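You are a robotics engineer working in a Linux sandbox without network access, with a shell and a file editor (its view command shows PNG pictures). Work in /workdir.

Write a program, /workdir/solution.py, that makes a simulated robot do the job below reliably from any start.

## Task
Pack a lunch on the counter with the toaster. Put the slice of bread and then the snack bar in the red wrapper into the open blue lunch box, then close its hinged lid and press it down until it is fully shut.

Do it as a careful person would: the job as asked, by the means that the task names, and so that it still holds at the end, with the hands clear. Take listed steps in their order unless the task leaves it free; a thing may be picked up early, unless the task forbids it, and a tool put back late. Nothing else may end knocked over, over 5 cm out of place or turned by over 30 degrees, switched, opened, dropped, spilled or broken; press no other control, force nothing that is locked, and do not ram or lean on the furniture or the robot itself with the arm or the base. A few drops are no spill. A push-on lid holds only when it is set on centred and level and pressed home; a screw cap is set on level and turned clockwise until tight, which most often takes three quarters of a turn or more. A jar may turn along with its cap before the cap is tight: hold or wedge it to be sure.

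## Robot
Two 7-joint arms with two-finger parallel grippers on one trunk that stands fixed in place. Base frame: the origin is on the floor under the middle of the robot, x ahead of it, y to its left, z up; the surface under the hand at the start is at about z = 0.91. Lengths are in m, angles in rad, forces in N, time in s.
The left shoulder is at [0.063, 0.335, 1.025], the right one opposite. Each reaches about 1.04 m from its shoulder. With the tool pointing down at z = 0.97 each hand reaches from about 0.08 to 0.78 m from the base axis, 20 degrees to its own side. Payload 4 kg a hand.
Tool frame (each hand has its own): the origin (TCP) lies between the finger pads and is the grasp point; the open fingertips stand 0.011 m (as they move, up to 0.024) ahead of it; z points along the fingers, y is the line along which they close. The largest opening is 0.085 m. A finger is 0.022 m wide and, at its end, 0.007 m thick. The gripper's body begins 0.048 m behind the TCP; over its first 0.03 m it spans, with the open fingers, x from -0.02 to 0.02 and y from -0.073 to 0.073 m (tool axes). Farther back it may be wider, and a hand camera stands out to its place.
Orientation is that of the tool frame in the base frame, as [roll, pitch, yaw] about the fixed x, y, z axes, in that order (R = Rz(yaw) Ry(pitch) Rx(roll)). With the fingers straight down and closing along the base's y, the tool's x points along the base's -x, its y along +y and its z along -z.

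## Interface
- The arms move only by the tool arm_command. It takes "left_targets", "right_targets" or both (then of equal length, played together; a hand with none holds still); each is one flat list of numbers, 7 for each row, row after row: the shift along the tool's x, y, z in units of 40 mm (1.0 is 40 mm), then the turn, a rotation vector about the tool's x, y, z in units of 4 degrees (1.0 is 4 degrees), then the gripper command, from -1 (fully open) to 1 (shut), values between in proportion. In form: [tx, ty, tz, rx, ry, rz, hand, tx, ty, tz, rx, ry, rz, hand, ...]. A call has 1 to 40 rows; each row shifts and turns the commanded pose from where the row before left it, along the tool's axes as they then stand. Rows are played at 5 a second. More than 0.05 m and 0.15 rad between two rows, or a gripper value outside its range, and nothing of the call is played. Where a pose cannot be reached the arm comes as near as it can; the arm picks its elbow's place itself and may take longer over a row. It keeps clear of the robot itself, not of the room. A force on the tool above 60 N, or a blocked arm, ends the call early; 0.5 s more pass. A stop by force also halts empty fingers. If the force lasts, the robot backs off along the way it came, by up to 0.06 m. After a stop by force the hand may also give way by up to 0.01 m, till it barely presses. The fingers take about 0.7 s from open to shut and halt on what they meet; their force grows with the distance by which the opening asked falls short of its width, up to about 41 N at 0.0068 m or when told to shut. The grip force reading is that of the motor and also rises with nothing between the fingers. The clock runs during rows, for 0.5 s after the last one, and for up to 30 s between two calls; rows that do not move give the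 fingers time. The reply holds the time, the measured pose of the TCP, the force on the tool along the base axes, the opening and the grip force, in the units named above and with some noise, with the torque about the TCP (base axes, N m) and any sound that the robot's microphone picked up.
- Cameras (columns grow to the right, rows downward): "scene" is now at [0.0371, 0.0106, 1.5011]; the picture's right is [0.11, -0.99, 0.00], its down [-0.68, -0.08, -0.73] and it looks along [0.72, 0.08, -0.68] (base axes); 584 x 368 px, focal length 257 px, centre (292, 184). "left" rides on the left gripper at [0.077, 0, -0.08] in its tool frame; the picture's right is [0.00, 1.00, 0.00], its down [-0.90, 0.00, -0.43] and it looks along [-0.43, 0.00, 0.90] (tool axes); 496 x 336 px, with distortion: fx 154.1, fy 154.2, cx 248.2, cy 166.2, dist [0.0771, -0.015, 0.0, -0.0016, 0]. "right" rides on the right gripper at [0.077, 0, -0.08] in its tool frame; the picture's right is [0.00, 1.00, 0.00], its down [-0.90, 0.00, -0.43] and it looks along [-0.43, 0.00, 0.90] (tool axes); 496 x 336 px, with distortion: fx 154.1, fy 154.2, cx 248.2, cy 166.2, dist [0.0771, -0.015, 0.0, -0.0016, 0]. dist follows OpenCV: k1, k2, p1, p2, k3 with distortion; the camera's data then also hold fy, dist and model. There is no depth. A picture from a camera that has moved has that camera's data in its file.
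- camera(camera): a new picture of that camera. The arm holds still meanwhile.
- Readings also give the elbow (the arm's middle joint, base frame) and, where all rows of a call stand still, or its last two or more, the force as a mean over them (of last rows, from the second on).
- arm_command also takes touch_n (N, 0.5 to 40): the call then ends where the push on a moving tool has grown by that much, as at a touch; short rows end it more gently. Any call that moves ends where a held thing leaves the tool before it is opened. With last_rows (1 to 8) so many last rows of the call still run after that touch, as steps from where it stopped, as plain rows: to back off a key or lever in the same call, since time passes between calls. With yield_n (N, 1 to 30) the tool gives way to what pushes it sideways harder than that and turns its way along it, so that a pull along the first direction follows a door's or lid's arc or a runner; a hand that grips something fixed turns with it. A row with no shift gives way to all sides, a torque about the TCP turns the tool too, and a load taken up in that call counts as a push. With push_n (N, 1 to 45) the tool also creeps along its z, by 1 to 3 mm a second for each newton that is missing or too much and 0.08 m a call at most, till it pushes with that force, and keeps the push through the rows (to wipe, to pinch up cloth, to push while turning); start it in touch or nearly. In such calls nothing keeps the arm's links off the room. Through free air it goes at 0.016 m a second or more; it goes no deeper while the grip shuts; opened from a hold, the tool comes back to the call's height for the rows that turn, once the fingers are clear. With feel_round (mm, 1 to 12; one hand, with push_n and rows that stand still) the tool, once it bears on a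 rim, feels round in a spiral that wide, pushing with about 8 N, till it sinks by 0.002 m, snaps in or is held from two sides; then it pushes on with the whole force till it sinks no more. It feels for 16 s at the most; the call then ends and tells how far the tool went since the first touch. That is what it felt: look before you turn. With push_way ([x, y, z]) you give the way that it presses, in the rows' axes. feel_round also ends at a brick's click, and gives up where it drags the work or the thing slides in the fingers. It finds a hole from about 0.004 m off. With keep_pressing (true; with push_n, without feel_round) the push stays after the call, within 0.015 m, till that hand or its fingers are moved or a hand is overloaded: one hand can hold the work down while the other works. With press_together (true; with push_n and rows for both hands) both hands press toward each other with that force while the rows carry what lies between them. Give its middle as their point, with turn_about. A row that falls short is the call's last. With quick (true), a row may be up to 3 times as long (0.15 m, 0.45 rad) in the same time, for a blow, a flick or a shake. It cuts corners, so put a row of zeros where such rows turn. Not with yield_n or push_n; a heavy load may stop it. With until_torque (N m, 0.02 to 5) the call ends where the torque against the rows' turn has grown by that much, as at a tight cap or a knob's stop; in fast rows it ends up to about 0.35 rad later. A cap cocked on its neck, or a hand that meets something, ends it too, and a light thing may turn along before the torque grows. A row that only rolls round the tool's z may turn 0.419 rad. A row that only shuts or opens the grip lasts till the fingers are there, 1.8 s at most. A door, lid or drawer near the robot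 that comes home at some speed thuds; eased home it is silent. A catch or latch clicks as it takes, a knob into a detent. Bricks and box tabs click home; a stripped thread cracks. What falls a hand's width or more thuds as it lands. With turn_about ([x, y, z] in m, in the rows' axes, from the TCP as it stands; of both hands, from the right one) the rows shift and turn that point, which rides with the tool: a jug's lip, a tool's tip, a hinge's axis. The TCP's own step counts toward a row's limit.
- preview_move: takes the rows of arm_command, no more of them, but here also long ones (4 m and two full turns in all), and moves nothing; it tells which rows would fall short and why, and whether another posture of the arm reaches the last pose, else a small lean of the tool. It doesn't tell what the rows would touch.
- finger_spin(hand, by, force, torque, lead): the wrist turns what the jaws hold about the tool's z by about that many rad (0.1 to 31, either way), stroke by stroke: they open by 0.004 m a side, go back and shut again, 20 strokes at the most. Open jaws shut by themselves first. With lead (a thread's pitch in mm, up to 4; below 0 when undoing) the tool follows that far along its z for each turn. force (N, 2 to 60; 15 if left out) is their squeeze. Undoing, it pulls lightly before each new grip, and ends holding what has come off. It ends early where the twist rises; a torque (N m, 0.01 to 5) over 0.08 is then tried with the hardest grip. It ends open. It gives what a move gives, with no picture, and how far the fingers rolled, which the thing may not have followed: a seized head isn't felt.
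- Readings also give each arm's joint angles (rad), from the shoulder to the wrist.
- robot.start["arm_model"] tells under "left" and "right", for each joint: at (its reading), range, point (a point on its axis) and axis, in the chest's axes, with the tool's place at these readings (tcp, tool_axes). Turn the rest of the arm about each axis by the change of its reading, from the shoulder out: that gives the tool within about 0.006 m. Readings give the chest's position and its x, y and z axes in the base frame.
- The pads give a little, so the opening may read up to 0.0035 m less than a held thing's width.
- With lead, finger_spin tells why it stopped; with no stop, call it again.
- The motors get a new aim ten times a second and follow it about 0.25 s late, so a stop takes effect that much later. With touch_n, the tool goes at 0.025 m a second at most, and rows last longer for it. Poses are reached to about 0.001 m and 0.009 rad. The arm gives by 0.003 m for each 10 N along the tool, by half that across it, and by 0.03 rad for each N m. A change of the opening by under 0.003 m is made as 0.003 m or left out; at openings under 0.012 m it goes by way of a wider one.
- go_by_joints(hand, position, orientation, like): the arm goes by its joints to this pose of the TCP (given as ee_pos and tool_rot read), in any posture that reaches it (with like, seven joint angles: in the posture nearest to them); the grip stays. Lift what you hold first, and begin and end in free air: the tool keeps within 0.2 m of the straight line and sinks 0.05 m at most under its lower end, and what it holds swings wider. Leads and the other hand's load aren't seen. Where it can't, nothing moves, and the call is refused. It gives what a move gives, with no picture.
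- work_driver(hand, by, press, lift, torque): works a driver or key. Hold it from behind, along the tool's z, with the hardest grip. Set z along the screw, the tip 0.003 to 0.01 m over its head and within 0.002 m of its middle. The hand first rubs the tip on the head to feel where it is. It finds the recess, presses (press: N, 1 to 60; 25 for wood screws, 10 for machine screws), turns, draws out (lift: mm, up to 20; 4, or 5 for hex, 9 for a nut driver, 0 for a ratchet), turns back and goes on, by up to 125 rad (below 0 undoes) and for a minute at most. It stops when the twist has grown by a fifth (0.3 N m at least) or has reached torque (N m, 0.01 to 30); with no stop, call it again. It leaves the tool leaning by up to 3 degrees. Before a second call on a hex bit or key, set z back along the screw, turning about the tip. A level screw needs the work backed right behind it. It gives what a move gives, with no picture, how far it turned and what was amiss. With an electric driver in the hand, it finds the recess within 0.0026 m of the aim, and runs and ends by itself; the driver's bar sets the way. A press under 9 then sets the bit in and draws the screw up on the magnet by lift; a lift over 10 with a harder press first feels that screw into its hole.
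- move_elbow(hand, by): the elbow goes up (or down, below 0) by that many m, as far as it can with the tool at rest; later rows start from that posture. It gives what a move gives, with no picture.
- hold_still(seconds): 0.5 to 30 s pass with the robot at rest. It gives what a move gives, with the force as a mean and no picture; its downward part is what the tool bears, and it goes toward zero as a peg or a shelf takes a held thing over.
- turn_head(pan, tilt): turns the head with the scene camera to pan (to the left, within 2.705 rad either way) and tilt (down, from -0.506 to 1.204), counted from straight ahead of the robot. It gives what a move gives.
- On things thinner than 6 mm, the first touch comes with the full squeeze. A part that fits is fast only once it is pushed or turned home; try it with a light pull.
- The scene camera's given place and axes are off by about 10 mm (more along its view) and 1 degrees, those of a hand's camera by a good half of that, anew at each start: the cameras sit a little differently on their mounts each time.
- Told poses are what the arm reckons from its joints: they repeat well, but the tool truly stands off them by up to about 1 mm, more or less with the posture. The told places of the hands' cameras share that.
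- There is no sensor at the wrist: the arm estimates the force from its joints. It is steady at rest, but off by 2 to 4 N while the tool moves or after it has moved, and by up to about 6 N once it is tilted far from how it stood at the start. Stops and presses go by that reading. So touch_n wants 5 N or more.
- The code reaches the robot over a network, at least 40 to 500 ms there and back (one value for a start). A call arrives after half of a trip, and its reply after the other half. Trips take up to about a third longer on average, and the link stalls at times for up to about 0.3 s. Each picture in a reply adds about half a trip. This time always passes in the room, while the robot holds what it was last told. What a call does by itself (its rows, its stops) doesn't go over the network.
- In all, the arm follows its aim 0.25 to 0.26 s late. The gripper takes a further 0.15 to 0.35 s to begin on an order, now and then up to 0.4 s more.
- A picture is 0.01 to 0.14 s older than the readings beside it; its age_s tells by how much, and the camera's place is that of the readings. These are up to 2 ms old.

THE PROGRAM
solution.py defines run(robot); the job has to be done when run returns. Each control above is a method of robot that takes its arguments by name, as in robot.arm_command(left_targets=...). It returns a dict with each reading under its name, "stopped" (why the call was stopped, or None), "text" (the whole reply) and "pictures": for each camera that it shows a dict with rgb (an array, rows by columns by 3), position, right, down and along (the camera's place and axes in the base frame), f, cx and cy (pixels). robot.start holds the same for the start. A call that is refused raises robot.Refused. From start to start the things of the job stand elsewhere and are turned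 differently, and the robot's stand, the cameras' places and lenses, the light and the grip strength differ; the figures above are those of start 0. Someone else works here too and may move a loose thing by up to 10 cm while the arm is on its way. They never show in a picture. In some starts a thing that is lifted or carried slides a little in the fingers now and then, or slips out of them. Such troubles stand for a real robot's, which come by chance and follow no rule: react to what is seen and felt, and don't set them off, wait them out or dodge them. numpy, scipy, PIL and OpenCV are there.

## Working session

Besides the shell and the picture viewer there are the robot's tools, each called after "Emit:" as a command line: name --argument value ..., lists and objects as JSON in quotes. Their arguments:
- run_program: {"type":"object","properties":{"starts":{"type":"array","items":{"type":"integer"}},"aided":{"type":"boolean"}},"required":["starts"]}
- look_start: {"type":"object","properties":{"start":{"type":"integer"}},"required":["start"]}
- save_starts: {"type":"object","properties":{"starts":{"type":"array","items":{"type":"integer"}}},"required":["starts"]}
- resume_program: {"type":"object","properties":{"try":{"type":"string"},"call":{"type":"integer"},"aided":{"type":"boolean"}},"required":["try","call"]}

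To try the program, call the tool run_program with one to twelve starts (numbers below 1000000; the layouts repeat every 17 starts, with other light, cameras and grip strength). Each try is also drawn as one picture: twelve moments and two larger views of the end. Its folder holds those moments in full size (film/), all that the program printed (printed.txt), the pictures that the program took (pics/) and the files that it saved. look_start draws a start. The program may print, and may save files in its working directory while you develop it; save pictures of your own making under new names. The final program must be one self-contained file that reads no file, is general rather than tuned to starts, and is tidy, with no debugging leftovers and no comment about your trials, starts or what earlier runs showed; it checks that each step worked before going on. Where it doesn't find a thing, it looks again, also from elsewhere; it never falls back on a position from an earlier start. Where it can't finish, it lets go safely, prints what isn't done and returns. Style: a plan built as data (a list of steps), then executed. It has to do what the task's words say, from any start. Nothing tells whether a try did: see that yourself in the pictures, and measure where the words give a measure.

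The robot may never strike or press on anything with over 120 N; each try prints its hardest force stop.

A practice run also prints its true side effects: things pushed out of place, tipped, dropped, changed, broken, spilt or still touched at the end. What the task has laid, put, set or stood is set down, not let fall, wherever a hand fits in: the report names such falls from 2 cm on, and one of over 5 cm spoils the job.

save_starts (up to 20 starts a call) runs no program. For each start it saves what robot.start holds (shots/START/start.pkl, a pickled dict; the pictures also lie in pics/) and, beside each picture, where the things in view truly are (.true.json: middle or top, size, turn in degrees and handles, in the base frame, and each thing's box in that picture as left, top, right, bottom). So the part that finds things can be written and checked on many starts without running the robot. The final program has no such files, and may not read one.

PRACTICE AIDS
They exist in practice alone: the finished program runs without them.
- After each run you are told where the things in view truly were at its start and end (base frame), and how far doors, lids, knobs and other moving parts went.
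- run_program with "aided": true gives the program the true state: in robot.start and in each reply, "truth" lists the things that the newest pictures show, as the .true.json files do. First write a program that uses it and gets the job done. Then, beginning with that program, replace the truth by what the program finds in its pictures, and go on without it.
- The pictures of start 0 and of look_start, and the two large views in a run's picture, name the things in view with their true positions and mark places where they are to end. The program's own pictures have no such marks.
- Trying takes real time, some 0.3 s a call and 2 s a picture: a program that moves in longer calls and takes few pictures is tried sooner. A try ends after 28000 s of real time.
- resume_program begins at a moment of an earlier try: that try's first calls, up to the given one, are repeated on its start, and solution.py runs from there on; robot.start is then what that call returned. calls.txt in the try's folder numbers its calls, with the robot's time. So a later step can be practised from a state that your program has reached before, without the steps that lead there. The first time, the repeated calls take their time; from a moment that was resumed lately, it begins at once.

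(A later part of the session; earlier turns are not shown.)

```bash
cd /workdir && cat src/a_head.py src/d_room.py src/e_shot.py && cat my/z12.py my/vs.py my/dv.py my/ed.py my/build.sh
```

```text
"""Pack a lunch: the bread, then the snack bar, go into the lunch box, and its lid is pressed shut.

The slice is too soft to be pinched off the counter, so it is slid a little over the counter's
front edge, taken there by its faces and laid down flat in the box. Every thing is found in the
pictures and looked at again just before it is touched. PLAN, at the end, lists the steps.
"""
import re
from collections import Counter
from contextlib import suppress
from dataclasses import dataclass, replace
from functools import lru_cache
from itertools import product
from typing import Callable, NamedTuple

import cv2
import numpy as np
from scipy.optimize import least_squares, minimize
from scipy.spatial.transform import Rotation

HANDS = ("left", "right")
UP = np.array([0.0, 0.0, 1.0])
DEG = np.pi / 180
AZIMUTHS = np.arange(0, 360, 30) * DEG
TOP = 0.91                      # height of the counter

BREAD_SIZE = np.array([0.113, 0.106, 0.013])
BAR_SIZE = np.array([0.125, 0.034, 0.021])
BOX_SIZE = np.array([0.210, 0.138, 0.043])
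TOASTER_SIZE = np.array([0.27, 0.17, 0.19])
FLOOR = TOP + 0.003             # height of the box's floor
HINGE = np.array([0.0, 0.071, 0.044])       # from the middle of the box's foot
LID_REACH, LID_DEPTH = 0.140, 0.026

OPEN, SHUT = 0.085, 0.002       # openings of the jaws


class Setback(Exception):
    """Something did not go as meant; the step has to be looked at afresh."""


# ---------------------------------------------------------------- geometry

def unit(v):
    return v / np.linalg.norm(v, axis=-1, keepdims=True)


def wrap(angle, period=2 * np.pi):
    return (angle + period / 2) % period - period / 2


def heading(angle):
    return np.array([np.cos(angle), np.sin(angle), 0.0])


def spin(axis, angle):
    """The rotation by an angle about a unit axis."""
    x, y, z = axis
    cross = np.array([[0, -z, y], [z, 0, -x], [-y, x, 0]])
    return np.eye(3) + np.sin(angle) * cross + (1 - np.cos(angle)) * cross @ cross


def turn_between(a, b):
    """The rotation vector, in a's axes, that turns axes a into axes b."""
    return Rotation.from_matrix(a.T @ b).as_rotvec()


def pointing(azimuth, pitch, roll=0.0):
    """Tool axes with the fingers toward an azimuth and pitched down; unrolled, the camera is on top."""
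    z = heading(azimuth) * np.cos(pitch) - UP * np.sin(pitch)
    x = heading(azimuth) * np.sin(pitch) + UP * np.cos(pitch)
    return np.column_stack([x, np.cross(z, x), z]) @ spin(UP, roll)


def fingertip(width):
    """How far the fingertips stand ahead of the TCP at an opening."""
    return np.sqrt(0.0571 ** 2 - (np.asarray(width) / 2 - 0.005) ** 2) - 0.0321


class Pose(NamedTuple):
    place: np.ndarray
    axes: np.ndarray
    width: float

    def shifted(self, by):
        return self._replace(place=self.place + by)

    def backed(self, by):
        return self.shifted(-by * self.axes[:, 2])


def by_tips(point, axes, width):
    """The pose that puts the middle between the fingertips at a point."""
    return Pose(point - axes[:, 2] * fingertip(width), axes, width)


def by_lower_tip(point, axes, width):
    """The pose that puts the end of the lower pad at a point."""
    return by_tips(point + axes[:, 1] * np.sign(axes[2, 1]) * width / 2, axes, width)


def interpolate(start, goals, step):
    """Poses that lead through the goals, at most `step` m and five times as many rad apart."""
    poses = []
    for goal in goals:
        shift, turn = goal.place - start.place, turn_between(start.axes, goal.axes)
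        angle = np.linalg.norm(turn)
        count = max(1, int(np.ceil(max(np.linalg.norm(shift) / step, angle / min(5 * step, 0.14)))))
        for part in np.arange(1, count + 1) / count:
            axes = start.axes @ spin(turn / max(angle, 1e-9), angle * part)
            poses.append(Pose(start.place + shift * part, axes, goal.width))
        start = goal
    return poses


class Solid(NamedTuple):
    """A block, grown all round by a radius."""
    name: str
    middle: np.ndarray
    half: np.ndarray
    axes: np.ndarray = np.eye(3)
    radius: float = 0.0

    def distance(self, points):
        beyond = np.abs((points - self.middle) @ self.axes) - self.half
        outside = np.sqrt((np.maximum(beyond, 0) ** 2).sum(-1))
        return outside + np.minimum(beyond.max(-1), 0) - self.radius


def block(name, origin, axes, low, high, radius=0.0):
    """The solid between two corners that are given in a frame."""
    low, high = np.array(low, float), np.array(high, float)
    return Solid(name, origin + axes @ (low + high) / 2, (high - low) / 2, axes, radius)


def rod(name, a, b, radius):
    along = b - a
    axes = pointing(np.arctan2(along[1], along[0]), -np.arcsin(unit(along)[2]))
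    return Solid(name, (a + b) / 2, UP * np.linalg.norm(along) / 2, axes, radius)


def gaps(points, radii, solids):
    """The gap from each group of balls to each solid."""
    return np.stack([(solid.distance(points) - radii).min(-1) for solid in solids], -1)

# ---------------------------------------------------------------- what is known of the room

class Spot(NamedTuple):
    """Where a thing stands: the middle of its foot, and its turn about the vertical."""
    place: np.ndarray
    yaw: float

    @property
    def axes(self):
        return spin(UP, self.yaw)

    def at(self, local):
        return self.place + np.asarray(local) @ self.axes.T

    def local(self, points):
        return (points - self.place) @ self.axes

    def differs(self, other, shift, turn, period=2 * np.pi):
        return np.linalg.norm((self.place - other.place)[:2]) > shift or abs(wrap(self.yaw - other.yaw, period)) > turn

    def solid(self, name, size, radius=0.0):
        return block(name, self.place, self.axes, size * (-0.5, -0.5, 0), size * (0.5, 0.5, 1), radius)


def lid_frame(box, angle):
    """The hinge's middle and the lid's axes; the lid lies along their -y, its back is toward z."""
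    return box.at(HINGE), box.axes @ spin((1, 0, 0), -angle)


@dataclass
class Room:
    corner: Spot = None         # the counter's front left corner, x leading in from its front edge
    toaster: Spot = None
    fruit: Spot = None
    bread: Spot = None
    bar: Spot = None
    box: Spot = None
    box_yaw: float = 0.0        # kept even while the box's place is not known
    lid: float = 105 * DEG
    held: str = None            # the name of what a hand holds

    def in_box(self, name):
        spot = getattr(self, name)
        return (spot is not None and self.box is not None and name != self.held
                and (np.abs(self.box.local(spot.place)[:2]) < BOX_SIZE[:2] / 2).all())

    def changed_since(self, earlier):
        """Whether a loose thing is further from its earlier spot than a motion can simply follow."""
        pairs = [(getattr(self, name), getattr(earlier, name)) for name in ("box", "bread", "bar", "fruit")]
        return any(now and (then is None or now.differs(then, 0.007, 6 * DEG, np.pi)) for now, then in pairs)

    def put(self, name, spot):
        """Note where a thing is; what lies in the box goes along with it."""
        if name == "box":
            self.box_yaw = spot.yaw
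            for content in filter(self.in_box, ("bread", "bar")):
                old = getattr(self, content)
                setattr(self, content, Spot(spot.at(self.box.local(old.place)), old.yaw + spot.yaw - self.box.yaw))
        setattr(self, name, spot)

    def solids(self):
        if self.corner is None:
            return [block("counter", np.zeros(3), np.eye(3), (0.22, -2, 0), (2, 2, TOP + 0.19)),
                    block("cabinet", np.zeros(3), np.eye(3), (0.47, -2, TOP + 0.49), (2, 2, 3))]
        fixed = (("counter", (0, -0.65, -1), (1, 0, 0)),
                 ("hob", (0, 0, -1), (1, 2, 0.003)),
                 ("hob", (-0.07, 0, -1), (0, 2, -0.03)),
                 ("pans", (0.03, 0.22, 0), (1, 2, 0.15)),
                 ("wall", (0.59, -1, -1), (1, 2, 2)),
                 ("cabinet", (0.195, -1, 0.498), (1, -0.065, 2)),
                 ("hood", (0.05, -1, 0.72), (1, 2, 2)))
        solids = [block(name, self.corner.place, self.corner.axes, low, high) for name, low, high in fixed]
        for name, size, spare in (("toaster", TOASTER_SIZE, 0.005), ("bread", BREAD_SIZE, 0),
                                  ("fruit", np.array([0.03, 0.03, 0.033]), 0.017), ("bar", BAR_SIZE, 0)):
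            if getattr(self, name) is not None and name != self.held:
                solids.append(getattr(self, name).solid(name, size, spare))
        if self.toaster is not None:
            solids.append(self.toaster.solid("toaster", TOASTER_SIZE * (1.2, 0.4, 0.9), 0.01))
        if self.box is not None:
            for side in (-1, 1):
                for middle, size in (((side * 0.101, 0, 0), (0.008, 0.138, 0.043)),
                                     ((0, side * 0.066, 0), (0.21, 0.008, 0.043))):
                    solids.append(Spot(self.box.at(middle), self.box.yaw).solid("box", np.array(size)))
            solids.append(block("lid", *lid_frame(self.box, self.lid),
                                (-0.106, -LID_REACH - 0.003, 0), (0.106, 0, LID_DEPTH)))
        return solids


# ---------------------------------------------------------------- pictures

class Shot:
    """A picture, the camera that took it, and the convex bodies (screens) that may have hidden things."""

    def __init__(self, camera, picture, screens):
        self.camera, self.rgb, self.screens = camera, np.ascontiguousarray(picture["rgb"]), screens
        self.focal = np.array([picture["f"], picture.get("fy", picture["f"])])
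        self.centre = np.array([picture["cx"], picture["cy"]]) - 0.5
        self.bend = np.array(picture.get("dist", np.zeros(5)), float)
        self.told_place = np.array(picture["position"], float)
        told = np.column_stack([picture["right"], picture["down"], picture["along"]])
        self.told_axes = Rotation.from_matrix(told).as_matrix()
        self.correct(np.zeros(6))

    def settle(self, mount):
        """Take the final mounting error, and mark the pixels that are clear of the screens."""
        self.correct(mount)
        ahead = [screen for screen in self.screens if ((screen - self.place) @ self.axes[:, 2]).max() > 0.03]
        self.clear = 1 - self.silhouette(ahead)
        return self

    def correct(self, mount):
        """Apply the camera's mounting error: a shift and a turn, both in its own axes."""
        self.place = self.told_place + self.told_axes @ mount[:3]
        self.axes = self.told_axes @ Rotation.from_rotvec(mount[3:]).as_matrix()

    def pixels(self, points):
        seen = (points - self.place) @ self.axes
        flat = seen[..., :2] / np.maximum(seen[..., 2:], 0.005)
        x, y = flat[..., 0], flat[..., 1]
        k1, k2, p1, p2, k3 = self.bend
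        r2 = np.minimum(x * x + y * y, 4)
        bent = flat * (1 + r2 * (k1 + r2 * (k2 + r2 * k3)))[..., None]
        x, y = np.clip(x, -2, 2), np.clip(y, -2, 2)
        bent += np.stack([2 * p1 * x * y + p2 * (r2 + 2 * x * x), p1 * (r2 + 2 * y * y) + 2 * p2 * x * y], -1)
        return np.clip(self.centre + self.focal * bent, -5000, 5000)

    def rays(self, pixels):
        flat = cv2.undistortPoints(((pixels - self.centre) / self.focal).reshape(-1, 1, 2), np.eye(3), self.bend)
        return np.column_stack([flat[:, 0], np.ones(len(flat))]) @ self.axes.T

    def on_level(self, pixels, height):
        """The points at a height that pixels show."""
        rays = self.rays(pixels)
        return self.place + rays * (height - self.place[2]) / np.minimum(rays[:, 2:], -1e-3)

    def sample(self, image, points):
        """An image of this shot, read where the points (rows by columns by 3) fall; 0 outside it."""
        return cv2.remap(image, self.pixels(points).astype(np.float32), None, cv2.INTER_LINEAR)

    def silhouette(self, parts):
        """The pixels that convex parts, each given by its corners, cover."""
        canvas = np.zeros(self.rgb.shape[:2], np.uint8)
        for part in parts:
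            cv2.fillConvexPoly(canvas, cv2.convexHull(np.int32(np.round(self.pixels(part) * 16))), 1, cv2.LINE_8, 4)
        return canvas

    def share_in_view(self, points):
        return float(self.sample(self.clear * 255, points[None]).mean() / 255)


def cubes(middles, halves):
    return middles[:, None] + np.array(list(product((-1, 1), repeat=3))) * np.reshape(halves, (-1, 1, 3))


def hand_screens(pose, whole):
    """Convex bodies along the fingers and round the palm, and for the whole hand its body and camera."""
    balls = hand_balls(pose.width)
    corners = cubes(balls[:, :3], (balls[:, 3:] * 0.8 + 0.002).repeat(3, 1))
    screens = [corners[i + side:i + 8:2] for i, side in product(range(0, PAD_BALLS + 12, 4), (0, 1))]
    screens.append(cubes(np.array([[0, 0, -0.058]]), (0.022, 0.06, 0.015)))
    if whole:
        screens += [corners[-13:-5], corners[-5:]]
    return [pose.place + screen.reshape(-1, 3) @ pose.axes.T for screen in screens]


def link_screens(joints):
    places = np.vstack([np.linspace(joints[a], joints[b], 8) for a, b in ((1, 3), (3, 5))])
    corners = cubes(places, [0.055] * 3)
    return [corners[i:i + 2].reshape(-1, 3) for i in range(len(corners) - 1)]


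def level_grid(middle, half, cell, height):
    """A square grid of points on a level; rows run along x, columns along y."""
    steps = np.arange(-half, half + cell / 2, cell)
    x, y = np.meshgrid(middle[0] + steps, middle[1] + steps, indexing="ij")
    return np.stack([x, y, np.full_like(x, height)], -1)

from vs import *
for f in sorted(glob.glob('/workdir/runs/03*/shots.pkl')):
    run=f.split('/')[-2]; S=load(run); s=[x for x in S.values() if x.room.corner][0]
    d=tcorner(s.truth); print(run,np.round((s.room.corner.place-d-(0.328,0.16,TOP))[:2]*1000),round(s.room.corner.yaw/DEG,1),'toaster',np.round((s.room.toaster.place-d-(0.712,-0.25,TOP))[:2]*1000),end=' | ')
S=load('032_start141'); V=[x for x in S.values() if x.room.corner is None]; c=[x for x in S.values() if x.room.corner][0].room.corner
M,a,t=calibrate(V,AHEAD); print(a,t,M)
ims=[]
for s in V:
    s.settle(M[s.camera]); g=level_grid(AHEAD,0.45,0.003,TOP); im=s.sample(s.rgb,g); im[s.sample(s.clear,g)==0]//=3
    cv2.circle(im,(int((c.place[1]-AHEAD[1]+.45)/.003),int((c.place[0]-AHEAD[0]+.45)/.003)),4,(0,255,0),1); ims.append(np.ascontiguousarray(im[::-1,::-1]))
show(ims,5)
from dv import *
def load(run):
    f=sorted(glob.glob(f'/workdir/runs/{run}*/shots.pkl'))[-1]; L=pickle.load(open(f,'rb')); S={}
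    for e in L:
        s=Shot.__new__(Shot); s.__dict__.update(e['shot']); s.truth=e['truth']; s.poses={h:Pose(*p) for h,p in e['poses'].items()}
        s.room=Room(**{k:(Spot(*v) if isinstance(v,tuple) else v) for k,v in e['room'].items()}); S[s.n if s.n else s.camera]=s
    return S
def draw(s,shapes=True):
    im=s.rgb.copy(); r=s.room
    if hasattr(s,'clear'): cv2.drawContours(im,cv2.findContours(1-s.clear,cv2.RETR_LIST,cv2.CHAIN_APPROX_SIMPLE)[0],-1,(255,255,0),1)
    parts=[]
    if shapes and hasattr(s,'clear'):
        if r.box: parts+=box_shape(r.box,r.lid)
        if r.bread and r.held!='bread': parts+=[r.bread.at(c) for c in CRUMB]
        if r.bar and r.held!='bar': parts+=[r.bar.at(BAR)]
        for p in parts: cv2.drawContours(im,outlines(s.silhouette([p])),-1,(0,255,0),1)
    cv2.putText(im,str(s.n),(4,16),0,0.6,(255,0,255),2)
    return im
if __name__=='__main__':
    S=load(sys.argv[1]); show([draw(S[int(n)]) for n in sys.argv[2:]],3)
import sys, pickle, glob, time, os
sys.path.insert(0,'/workdir/my')
_src='/workdir/src/'
for _f in sorted(glob.glob(_src+'[a-y]_*.py')):
    exec(compile(open(_f).read(),_f,'exec'))
np.set_printoptions(precision=4, suppress=True, linewidth=170)
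def logs(pat='*'):
    return sorted(glob.glob(f'/workdir/runs/{pat}/log.pkl'))
def shots_of(f):
    L=pickle.load(open(f,'rb')); S=[]
    for e in L:
        s=Shot(e['cam'],e['pic']); s.pose=Pose(*e['poses'][e['cam']]) if e['cam']!='scene' else None; s.tag=e['tag']; s.truth=e['truth']; S.append(s)
    return S
def show(ims,cols,scale=1,f='/workdir/my/z.png'):
    ims=[cv2.cvtColor(i,cv2.COLOR_GRAY2RGB) if i.ndim==2 else i for i in ims]
    h=max(i.shape[0] for i in ims); w=max(i.shape[1] for i in ims)
    ims=[np.pad(i,((0,h-i.shape[0]),(0,w-i.shape[1]),(0,0))) for i in ims]
    while len(ims)%cols: ims.append(ims[0]*0)
    im=np.vstack([np.hstack(ims[i:i+cols]) for i in range(0,len(ims),cols)])
    if scale!=1: im=cv2.resize(im,None,fx=scale,fy=scale,interpolation=cv2.INTER_CUBIC if scale>1 else cv2.INTER_AREA)
    cv2.imwrite(f,im[...,::-1])

def calibrated(f):
    S=shots_of(f); c=f.replace('log.pkl','mount.pkl')
    if not os.path.exists(c): pickle.dump(calibrate([s for s in S if s.tag in('start','s','parked')],(0.55,-0.1))[0],open(c,'wb'))
    M=pickle.load(open(c,'rb'))
    for s in S:
        s.correct(M[s.camera])
        if s.pose: s.blank_fingers(s.pose)
    return S
def tspot(T,n):
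    return Spot(np.array([*T[n]['centre'][:2],TOP]),T[n].get('yaw',0)*DEG)
def tbread(T):
    t=T['slice of bread']; return Spot(np.array([*t['centre'][:2],TOP]),0)
def tcorner(T):
    k=T['toaster browning dial']['centre']; return np.array([k[0]-0.571,k[1]+0.28,0]).round(2)
def err(m,T,n,per=2*np.pi):
    sp=getattr(m,'spot',m)
    if sp is None: return '-'
    t=tspot(T,n); d=(sp.place-t.place)*1000
    if n=='slice of bread': d=d@sp.axes
    if n=='lunch box': d=d@t.axes
    return f"({d[0]:.1f} {d[1]:.1f} {wrap(sp.yaw-t.yaw,per)/DEG:.1f}d"+(f" o{m.overlap:.2f} v{m.in_view:.2f})" if hasattr(m,'spot') else ')')
def sub(f,a,b):
    f='/workdir/src/'+f; s=open(f).read(); assert s.count(a)==1,(f,a,s.count(a)); open(f,'w').write(s.replace(a,b))
def between(f,a,b,new):
    f='/workdir/src/'+f; s=open(f).read(); i=s.index(a); j=s.index(b,i) if b else len(s); open(f,'w').write(s[:i]+new+s[j:])
#!/bin/sh
cd /workdir; cat src/[a-y]_*.py > solution.py; [ "$1" = dev ] && cat my/dbg.py >> solution.py; python3 -c "exec(open('solution.py').read())" && python3 -m pyflakes solution.py 2>/dev/null; wc -l solution.py
```

```bash
cd /workdir && cat src/f_calib.py src/i_eyes.py src/j_job.py
```

```text
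# ---------------------------------------------------------------- calibration on the wood grain

def bare_wood(shot):
    """Where a shot shows bare wood."""
    hue, saturation, value = cv2.split(cv2.cvtColor(cv2.blur(shot.rgb, (3, 3)), cv2.COLOR_RGB2HSV))
    warm = (hue > 4) & (hue < 29) & (saturation > 50) & (value > 50)
    return np.uint8(warm)


def grain_matches(shots, middle, reach):
    """Pairs of pixels in two shots that show the same patch of grain, with how sharply they match."""
    cell, half = 0.002, 14
    grid = level_grid(middle, 0.36, cell, TOP)
    grains, usable = [], []
    for shot in shots:
        wood = shot.sample(bare_wood(shot) * 255, grid) > 250
        grey = np.log(shot.sample(shot.rgb[..., 1].astype(np.float32), grid) + 10) * wood
        local = cv2.GaussianBlur(grey, (0, 0), 5) / (cv2.GaussianBlur(np.float32(wood), (0, 0), 5) + 1e-3)
        grains.append(cv2.GaussianBlur(np.clip(grey - local, -0.15, 0.15) * wood, (0, 0), 1.2))
        usable.append(cv2.blur(np.float32(wood), (2 * half + 5,) * 2) > 0.98)
    matches, wide = [], half + reach
    lattice = range(wide, len(grid) - wide, 16)
    for a, b in product(range(len(shots)), repeat=2):
        found = []
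        for row, col in product(lattice, lattice) if a < b else ():
            if not (usable[a][row, col] and usable[b][row, col]):
                continue
            score = cv2.matchTemplate(grains[b][row - wide:row + wide + 1, col - wide:col + wide + 1],
                                      grains[a][row - half:row + half + 1, col - half:col + half + 1],
                                      cv2.TM_CCOEFF_NORMED)
            i, j = np.unravel_index(score.argmax(), score.shape)
            if score[i, j] < 0.7 or not (0 < i < 2 * reach and 0 < j < 2 * reach):
                continue
            s = score[i - 1:i + 2, j - 1:j + 2].astype(float)
            twist = (s[0, 2] + s[2, 0] - s[0, 0] - s[2, 2]) / 4
            bend = np.array([[2 * s[1, 1] - s[0, 1] - s[2, 1], twist], [twist, 2 * s[1, 1] - s[1, 0] - s[1, 2]]])
            if np.linalg.eigvalsh(bend)[0] > 0.004:
                offset = (i - reach, j - reach) + np.linalg.solve(bend, [s[2, 1] - s[0, 1], s[1, 2] - s[1, 0]]) / 2
                found.append((grid[row, col], grid[row, col] + np.append(offset * cell, 0),
                              np.linalg.cholesky(bend / np.trace(bend))))
        if found:
            here, there, sharpness = map(np.array, zip(*found))
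            matches.append((shots[a], shots[a].pixels(here), shots[b], shots[b].pixels(there), sharpness))
    return matches


def calibrate(shots, middle):
    """Each camera's mounting error, such that all shots agree on where the counter's grain lies."""
    cameras = HANDS + ("scene",)
    spread = np.concatenate([np.repeat([0.006, 0.6 * DEG], 3) * (2 if c == "scene" else 1) for c in cameras])

    def misfit(errors):
        mounts = dict(zip(cameras, (errors * spread).reshape(-1, 6)))
        for shot in shots:
            shot.correct(mounts[shot.camera])
        apart = [np.einsum("ni,nij->nj", (a.on_level(in_a, TOP) - b.on_level(in_b, TOP))[:, :2], sharpness).ravel()
                 for a, in_a, b, in_b, sharpness in matches]
        return np.concatenate([*apart, errors * 0.0006])

    errors = np.zeros(len(spread))
    for reach, slack in ((20, 0.004), (8, 0.0015), (4, 0.0007)):
        matches = grain_matches(shots, middle, reach)
        errors = least_squares(misfit, errors, loss="cauchy", f_scale=slack, max_nfev=25).x
        left_over = misfit(errors)
    agreeing = (np.abs(left_over) < 0.001).sum() // 2
    return dict(zip(cameras, (errors * spread).reshape(-1, 6))), agreeing, len(left_over) // 2



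# ---------------------------------------------------------------- looking

SURVEY = (("right", (0.45, -0.22), 70, -90), ("right", (0.40, -0.10), 75, 0), ("scene", None, None, None),
          ("left", (0.47, 0.05), 70, 90), ("left", (0.40, 0.0), 75, 0), ("left", (0.47, -0.05), 70, -90))
AHEAD = np.array([0.55, -0.1])
SEARCHED = ((0.15, -0.15), (0.15, -0.45), (0.35, -0.15), (0.15, 0.1), (0.3, -0.3))      # from the counter's corner
SURE = {"box": 0.8, "bread": 0.72, "bar": 0.75, "fruit": 1}         # overlaps from which a fit is believed
LEEWAY = {"box": 0.01, "bread": 0.01, "bar": 0.01, "fruit": 0.025}  # shifts that may be errors of a rough look
LID_ANGLES = (3 * DEG, 105 * DEG, 35 * DEG)
FOLDED = 15 * DEG               # below this angle the lid lies on the box
OUTLINES = {"box": rounded(0.09, 0.055, 0.01, 0.02), "bread": rounded(0.05, 0.045, 0.01, 0.013),
            "bar": rounded(0.06, 0.017, 0.005, 0.02)}


class Eyes:
    """Takes pictures and keeps the room up to date with them."""

    def __init__(self, robot, body, room):
        self.robot, self.body, self.room = robot, body, room
        self.mounts = None
        self.failed = []            # camera places from which the thing last looked for was not seen
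        self.first_shots = [self.shot(camera, picture) for camera, picture in robot.start["pictures"].items()]

    def shot(self, camera, picture=None):
        body, screens = self.body, []
        for hand in HANDS:
            screens += hand_screens(body.pose(hand), hand != camera)
            if hand != camera:
                screens += link_screens(body.arms[hand].forward(body.posture(hand)[None])[2][0])
        if self.room.held:
            pose, balls = body.pose(body.carrying.hand), body.carrying.grip.load()
            screens.append(pose.place + cubes(balls[:, :3], balls[:, 3:].repeat(3, 1)).reshape(-1, 3) @ pose.axes.T)
        shot = Shot(camera, picture or self.robot.camera(camera=camera)["pictures"][camera], screens)
        return shot.settle(self.mounts[camera]) if self.mounts else shot

    def survey(self):
        """Look over the counter from high up, calibrate the cameras on it, and find what stands there."""
        body, room, shots = self.body, self.room, []
        for camera, place, pitch, roll in SURVEY:
            if camera == "scene":
                body.park("right")
            else:
                pose = Pose(np.array([*place, TOP + 0.27]), pointing(0, pitch * DEG, roll * DEG), OPEN)
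                body.reach(body.insist([Motion(camera, pose, [])], "look over the counter"))
            shots.append(self.shot(camera))
        every = self.first_shots + shots
        mounts, agreeing, total = calibrate(every, AHEAD)
        if agreeing < max(150, 0.5 * total):
            raise Setback("the pictures do not agree on the counter")
        for shot in every:
            shot.settle(mounts[shot.camera])
        corner = find_corner(every, AHEAD)
        toaster = find_toaster(every, corner)
        if toaster.overlap < 0.25:
            raise Setback("the toaster was not seen")
        self.mounts, room.corner, room.toaster = mounts, corner, toaster.spot
        self.update("box", shots)
        for name in ("bread", "bar", "fruit"):
            self.update(name, shots)

    def match(self, name, shots, lids):
        room = self.room
        if name == "box":
            match = find_box(shots, room.corner, room.box, lids) if room.box else Match()
            if match.overlap < SURE[name]:
                match = max(match, find_box(shots, room.corner, None, lids), key=lambda found: found.overlap)
            if match.spot and match.lid < FOLDED:       # folded, it looks the same from both sides
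                yaw = room.box_yaw + wrap(match.spot.yaw - room.box_yaw, np.pi)
                match = match._replace(spot=Spot(match.spot.place, yaw))
            return match
        find, inner_rise = (find_bread, FLOOR - TOP) if name == "bread" else (find_bar, FLOOR - TOP + BREAD_SIZE[2])
        matches = []
        for shot in shots:
            match = find(shot, room.corner)
            if match.spot and replace(room, **{name: match.spot}).in_box(name):
                match = find(shot, room.corner, inner_rise)
            matches.append(match)
        return max(matches, key=Match.worth)

    def update(self, name, shots, exact=True, lids=None):
        """Look for a thing in shots and tell whether it was seen; unless exact, only a clear move is noted."""
        room, known = self.room, getattr(self.room, name)
        if name == "fruit":
            places = [spot.place for spot in (find_fruit(shot, room.corner) for shot in shots) if spot]
            match = Match(Spot(np.median(places, 0), 0.0), 1, 1) if places else Match()
        else:
            match = self.match(name, shots, lids or [room.lid])
        stays = bool(known and match.spot and not match.spot.differs(known, LEEWAY[name], 7 * DEG, np.pi))
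        if match.overlap < SURE[name] or match.in_view < (0.45 if exact else 0.7):
            if name == "bread" and known and not room.in_box(name) and shows_crust(shots[0], known):
                return True
            return stays and not exact and match.overlap > 0.6 and match.in_view > 0.3
        if exact or not stays:
            room.put(name, match.spot)
        if lids:
            room.lid = float(np.clip(match.lid, 0, 110 * DEG))
        return True

    def glance(self, hand, name, exact=True):
        """Look from where the hand is; tell whether the named thing was seen, and note what else has moved."""
        shots, room = [self.shot(hand), self.shot("scene")], self.room
        for other in ("box", "bread", "bar", "fruit"):
            if other not in (name, room.held) and (other == "box" or not room.in_box(other)):
                self.update(other, shots, exact=False)
        return self.update(name, shots if name == "box" else shots[:1], exact)

    def look_at(self, name, points, distance, lids):
        """Look for a thing round some points, from a place that has not failed yet; tell whether it was seen."""
        motion = self.body.choose(lookouts(replace(self.room, **{name: None}), points, distance, self.failed))
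        if motion is None:
            return False
        self.body.reach(motion)
        shot = self.shot(motion.hand)
        if name != "box" and self.room.in_box(name):
            self.update("box", [shot])
        seen = self.update(name, [shot, self.shot("scene")] if name == "box" else [shot], lids=lids)
        self.failed = [] if seen else self.failed + [shot.place]
        return seen

    def inspect(self, name, lids=None):
        """Go and look closely at where a thing should be; if it is nowhere near, forget its place."""
        points = getattr(self.room, name).at(OUTLINES[name])
        if not any(self.look_at(name, points, 0.2 if name == "box" else 0.14, lids) for _ in range(3)):
            setattr(self.room, name, None)
            raise Setback(f"the {name} is not where it was expected")

    def search(self, name):
        """Look for a thing all over the counter, first with the arms out of the way, then part by part."""
        room, lids = self.room, LID_ANGLES if name == "box" else None
        for hand in HANDS:
            self.body.park(hand)
        parts = [room.corner.at(OUTLINES["box"] + (x, y, 0)) for x, y in SEARCHED]
        parts += [room.box.at(OUTLINES["box"])] if room.box else []
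        if not (self.update(name, [self.shot("scene")], lids=lids)
                or any(self.look_at(name, points, 0.27, lids) for points in parts)):
            raise Setback(f"the {name} was not found")
        self.inspect(name, lids)


# ---------------------------------------------------------------- the job

PRESSES = (14, 26, 44)          # N, tried in turn until the catch takes


class Job:
    """The actions of the plan, and the tests that tell which of them is due."""

    def __init__(self, robot):
        self.room = Room()
        self.body = Body(robot, self.room)
        self.eyes = Eyes(robot, self.body, self.room)
        self.awkward = False        # the slice overhangs, but cannot be taken where it lies
        self.missed = False         # the last look before a touch did not show the thing
        self.depth = 0.0035         # how far the fingertips sink into the slice to drag it
        self.shut = self.finished = False

    # -- tests

    def knows(self, name):
        return getattr(self.room, name) is not None or self.room.held == name

    def has(self, name):
        return self.room.held == name or self.room.in_box(name)

    def bread_fits_edge(self):
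        near, azimuth = edgewise(self.room.bread, self.room.corner)
        return (abs(-self.room.corner.local(near)[0] - OVERHANG) < 0.008
                and abs(azimuth - self.room.corner.yaw) < 20 * DEG)

    def bread_is_ready(self):
        return self.has("bread") or self.knows("bread") and self.bread_fits_edge() and not self.awkward

    def lies_within(self, name):
        """Whether a thing lies in the box with all its corners inside the walls."""
        return self.room.in_box(name) and (
            np.abs(self.room.box.local(getattr(self.room, name).at(OUTLINES[name]))[:, :2]) < (0.1, 0.064)).all()

    # -- shared parts

    def approach(self, name, ways, purpose, tied=None, fits=lambda: True):
        """Go to where a motion begins and look again there; return the motion once nothing has moved."""
        body, room, inspected = self.body, self.room, None
        for _ in range(5):
            planned, motion = replace(room), body.insist(ways(), purpose)
            body.reach(motion)
            seen = self.eyes.glance(motion.hand, name, exact=name != "box")
            old, new = getattr(planned, name), getattr(room, name)
            if not seen and (inspected is None or inspected.differs(new, 0.01, 8 * DEG)):
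                self.eyes.inspect(name)
                inspected = getattr(room, name)
            elif not fits():
                raise Setback(f"the {name} does not lie as it should")
            elif not room.changed_since(planned):
                return motion.moved(old, Spot(new.place, old.yaw + wrap(new.yaw - old.yaw, np.pi)), tied)
        raise Setback(f"the {name} does not stay where it is")

    def make_sure(self, hand, name):
        """A last look before the fingers close in; a thing missed here twice running is only hidden by them."""
        planned = replace(self.room)
        self.missed = not self.eyes.update(name, [self.eyes.shot(hand)], exact=False) and not self.missed
        if self.missed or self.room.changed_since(planned):
            raise Setback(f"the {name} is no longer seen where it was")

    def onward(self, ways):
        """The best of some ways to go on with what is held, from where the hand is."""
        hand, grip = self.body.carrying.hand, self.body.carrying.grip
        return self.body.choose((Motion(hand, self.body.pose(hand), legs, cost, grip) for cost, legs in ways(grip)),
                                from_here=True)

    def deliver(self, ways):
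        """Carry what is held into the box, wherever that is by then, and set it down there."""
        body, room, hand, due = self.body, self.room, self.body.carrying.hand, ["carry", "lower"]
        for _ in range(10):
            planned = replace(room)
            self.eyes.glance(hand, "box", exact=False)
            if room.changed_since(planned) or not body.carrying.legs:
                if not due:
                    body.back_off(hand)
                motion, due = self.onward(ways), ["carry", "lower"]
                if motion is None:
                    self.put_back()
                    raise Setback("the box cannot be reached with this grip")
                body.carrying = motion
            if not due:
                return self.let_go(body.carrying)
            body.follow(hand, *body.carrying.part(due.pop(0)))
        raise Setback("the box does not stay where it is")

    def let_go(self, motion):
        body, room, hand = self.body, self.room, motion.hand
        name, room.held = room.held, None
        for leg in motion.part("set"):
            body.send(hand, interpolate(body.pose(hand), leg.goals, leg.step), touch_n=6)
        room.put(name, motion.grip.spot(body.pose(hand)))
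        body.follow(hand, *motion.part("open", "flatten", "draw", "leave"))

    def put_back(self):
        """Set what is held down on a free part of the counter."""
        room = self.room
        others = [solid for solid in room.solids() if solid.name not in UNDER]
        places = [room.corner.at((x, y, 0)) for x, y in product((0.1, 0.17), np.arange(-0.08, -0.5, -0.06))]
        spots = [Spot(place, yaw * DEG) for place in places for yaw in (0, 45, 90, 135)
                 if gaps(place[None] + 0.01 * UP, 0.08, others).min() > 0]
        if room.held == "bar":
            motion = self.onward(lambda grip: set_downs(grip, [(0, spot) for spot in spots]))
        else:
            motion = self.onward(lambda grip: (way for spot in spots for way in lays(grip, spot, TOP)))
        if motion:
            self.body.follow(motion.hand, *motion.part("carry", "lower"))
            self.let_go(motion)

    # -- the bread

    def edge_spots(self):
        """(cost, spot) for places at the counter's edge to slide the slice to, the nearest first."""
        corner, bread = self.room.corner, self.room.bread
        spots = [(2 * abs(slant), Spot(corner.at((BREAD_SIZE[0] / 2 * np.cos(slant) - OVERHANG, y, 0)),
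                                       corner.yaw + slant + end))
                 for y, slant, end in product(np.arange(-0.065, -0.52, -0.035), (0, 0.2, -0.2), (0, np.pi))]
        return sorted(((cost + 3 * np.linalg.norm(spot.place - bread.place) + 0.5 * abs(wrap(spot.yaw - bread.yaw)),
                        spot) for cost, spot in spots if abs(wrap(spot.yaw - bread.yaw)) < 110 * DEG),
                      key=lambda option: option[0])

    def drags_to_edge(self):
        """Drags to the spot that is best both to slide the slice to and to take it from."""
        body, room, options = self.body, self.room, []
        for cost, spot in self.edge_spots():
            if any(not spot.differs(other, 0.05, 1) for _, other in options):
                continue
            drag = body.choose(edge_drags(room.bread, spot, self.depth), patience=3)
            scoop = drag and body.choose(scoops(room, spot), patience=3, room=replace(room, bread=spot))
            if scoop:
                options.append((cost + drag.cost + scoop.cost, spot))
            if len(options) == 3:
                break
        return edge_drags(room.bread, min(options, key=lambda option: option[0])[1], self.depth) if options else []

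    def drag_bread(self, ways, purpose):
        motion = self.approach("bread", ways, purpose, ("lower", "touch"))
        body, before = self.body, self.room.bread
        body.follow(motion.hand, *motion.part("lower"))
        self.make_sure(motion.hand, "bread")
        body.follow(motion.hand, *motion.part("touch"), touch_n=8)
        shift = motion.part("drag")[0].goals[-1].place - motion.part("touch")[0].goals[-1].place
        self.room.bread = Spot(before.place + shift, before.yaw)
        body.follow(motion.hand, *motion.part("drag", "rise"))
        goal = self.room.bread
        if not self.eyes.glance(motion.hand, "bread"):
            self.eyes.inspect("bread")
        if self.room.bread.differs(goal, 0.012, np.pi):
            self.depth = min(self.depth + 0.001, 0.0055)

    def slide_bread(self):
        self.drag_bread(self.drags_to_edge, "slide the bread to the edge")
        self.awkward = False

    def take_bread(self):
        body, room = self.body, self.room
        self.awkward = True
        motion = self.approach("bread", lambda: scoops(room, room.bread), "take the bread",
                               ("enter", "lift", "close", "clear"), self.bread_fits_edge)
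        self.awkward = False
        body.follow(motion.hand, *motion.part("enter", "lift", "close"))
        if not body.grasp(motion):
            body.follow(motion.hand, *motion.undoing("enter", "lift", "close"))
            raise Setback("the bread is not in the fingers")
        body.carrying, room.held = motion, "bread"
        body.follow(motion.hand, *motion.part("clear"))
        body.check_hold()

    def lay_bread(self):
        self.deliver(lambda grip: lays(grip, self.room.box, FLOOR))
        self.eyes.inspect("bread")

    def ease_bread(self):
        self.drag_bread(lambda: easing_drags(self.room.bread, self.room.box, self.depth), "ease the bread flat")

    # -- the bar

    def bar_goals(self):
        box = self.room.box
        x = np.clip(box.local(self.room.bread.place)[0], -0.02, 0.02)
        return [(10 * abs(y) + abs(turn), Spot(box.at((x, y, FLOOR - TOP + BREAD_SIZE[2] + 0.002)), box.yaw + turn))
                for y, turn in product((-0.008, -0.022), (0, 0.25, -0.25))]

    def take_bar(self):
        motion = self.approach("bar", lambda: bar_picks(self.room, self.bar_goals()), "take the bar",
                               ("lower onto", "straddle", "close", "lift"))
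        body, hand = self.body, motion.hand
        body.follow(hand, *motion.part("lower onto"))
        self.make_sure(hand, "bar")
        body.follow(hand, *motion.part("straddle"), touch_n=10)
        body.follow(hand, *motion.part("close"))
        if not body.grasp(motion):
            body.jaws(hand, 0.054)
            raise Setback("the fingers did not close on the bar")
        body.carrying, self.room.held = motion, "bar"
        body.follow(hand, *motion.part("lift"))
        body.check_hold()

    def set_bar(self):
        self.deliver(lambda grip: set_downs(grip, self.bar_goals()))
        self.eyes.inspect("bar")

    # -- the lid

    def fold_lid(self):
        motion = self.approach("box", lambda: lid_pushes(self.room), "push the lid over")
        self.body.clicks = 0
        self.body.follow(motion.hand, *motion.part("enter", "push"))
        self.room.lid = LID_ANGLES[0]
        self.body.follow(motion.hand, *motion.part("leave"))
        self.eyes.inspect("box", LID_ANGLES)

    def press_lid(self):
        motion = self.approach("box", lambda: lid_presses(self.room), "press the lid")
        body, hand = self.body, motion.hand
        body.follow(hand, *motion.part("lower"))
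        for force in PRESSES:
            pose = body.pose(hand)
            reply = body.send(hand, [pose] * 15, push_n=force, push_way=(-UP @ pose.axes).tolist())
            self.shut = body.clicks > 0
            if self.shut or reply["stopped"]:
                break
        body.back_off(hand)

    def stand_clear(self):
        for hand in HANDS:
            self.body.park(hand)
        self.eyes.update("box", [self.eyes.shot("scene")], lids=LID_ANGLES)
        self.shut = self.finished = self.room.lid < FOLDED

    # -- when things go wrong

    def recover(self):
        """Get the hands back into free air; a way planned for what is held no longer counts."""
        if self.room.held:
            self.body.carrying = replace(self.body.carrying, legs=[])
        for hand in HANDS:
            with suppress(Setback):
                self.body.back_off(hand)

    def give_up(self):
        with suppress(Setback):
            if self.room.held:
                self.put_back()
            if not self.room.held:
                for hand in HANDS:
                    self.body.park(hand)


class Step(NamedTuple):
    what: str
    act: Callable
    done: Callable
    tries: int = 4


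PLAN = [
    Step("look over the counter", lambda job: job.eyes.survey(), lambda job: job.knows("corner"), 2),
    Step("find the lunch box", lambda job: job.eyes.search("box"), lambda job: job.knows("box")),
    Step("find the bread", lambda job: job.eyes.search("bread"), lambda job: job.knows("bread")),
    Step("find the snack bar", lambda job: job.eyes.search("bar"), lambda job: job.knows("bar")),
    Step("slide the bread to the counter's edge", Job.slide_bread, Job.bread_is_ready, 10),
    Step("take the bread", Job.take_bread, lambda job: job.has("bread"), 6),
    Step("lay the bread in the box", Job.lay_bread, lambda job: job.room.in_box("bread"), 6),
    Step("ease the bread flat", Job.ease_bread, lambda job: job.lies_within("bread")),
    Step("take the snack bar", Job.take_bar, lambda job: job.room.held == "bar" or job.lies_within("bar"), 6),
    Step("set the snack bar in the box", Job.set_bar, lambda job: job.lies_within("bar"), 6),
    Step("fold the lid down", Job.fold_lid, lambda job: job.room.lid < FOLDED),
    Step("press the lid shut", Job.press_lid, lambda job: job.shut, 3),
    Step("take the hands away", Job.stand_clear, lambda job: job.finished),
]


def run(robot):
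    job, tries = Job(robot), Counter()
    while due := [step for step in PLAN if not step.done(job)]:
        step = due[0]
        if tries[step] == step.tries:
            job.give_up()
            print("Not done:", "; ".join(later.what for later in due))
            return
        tries[step] += 1
        try:
            step.act(job)
        except Setback as setback:
            print(f"Setback at '{step.what}': {setback}")
            job.recover()
    print("Done: the bread and the snack bar are in the lunch box, and its lid is shut.")
```

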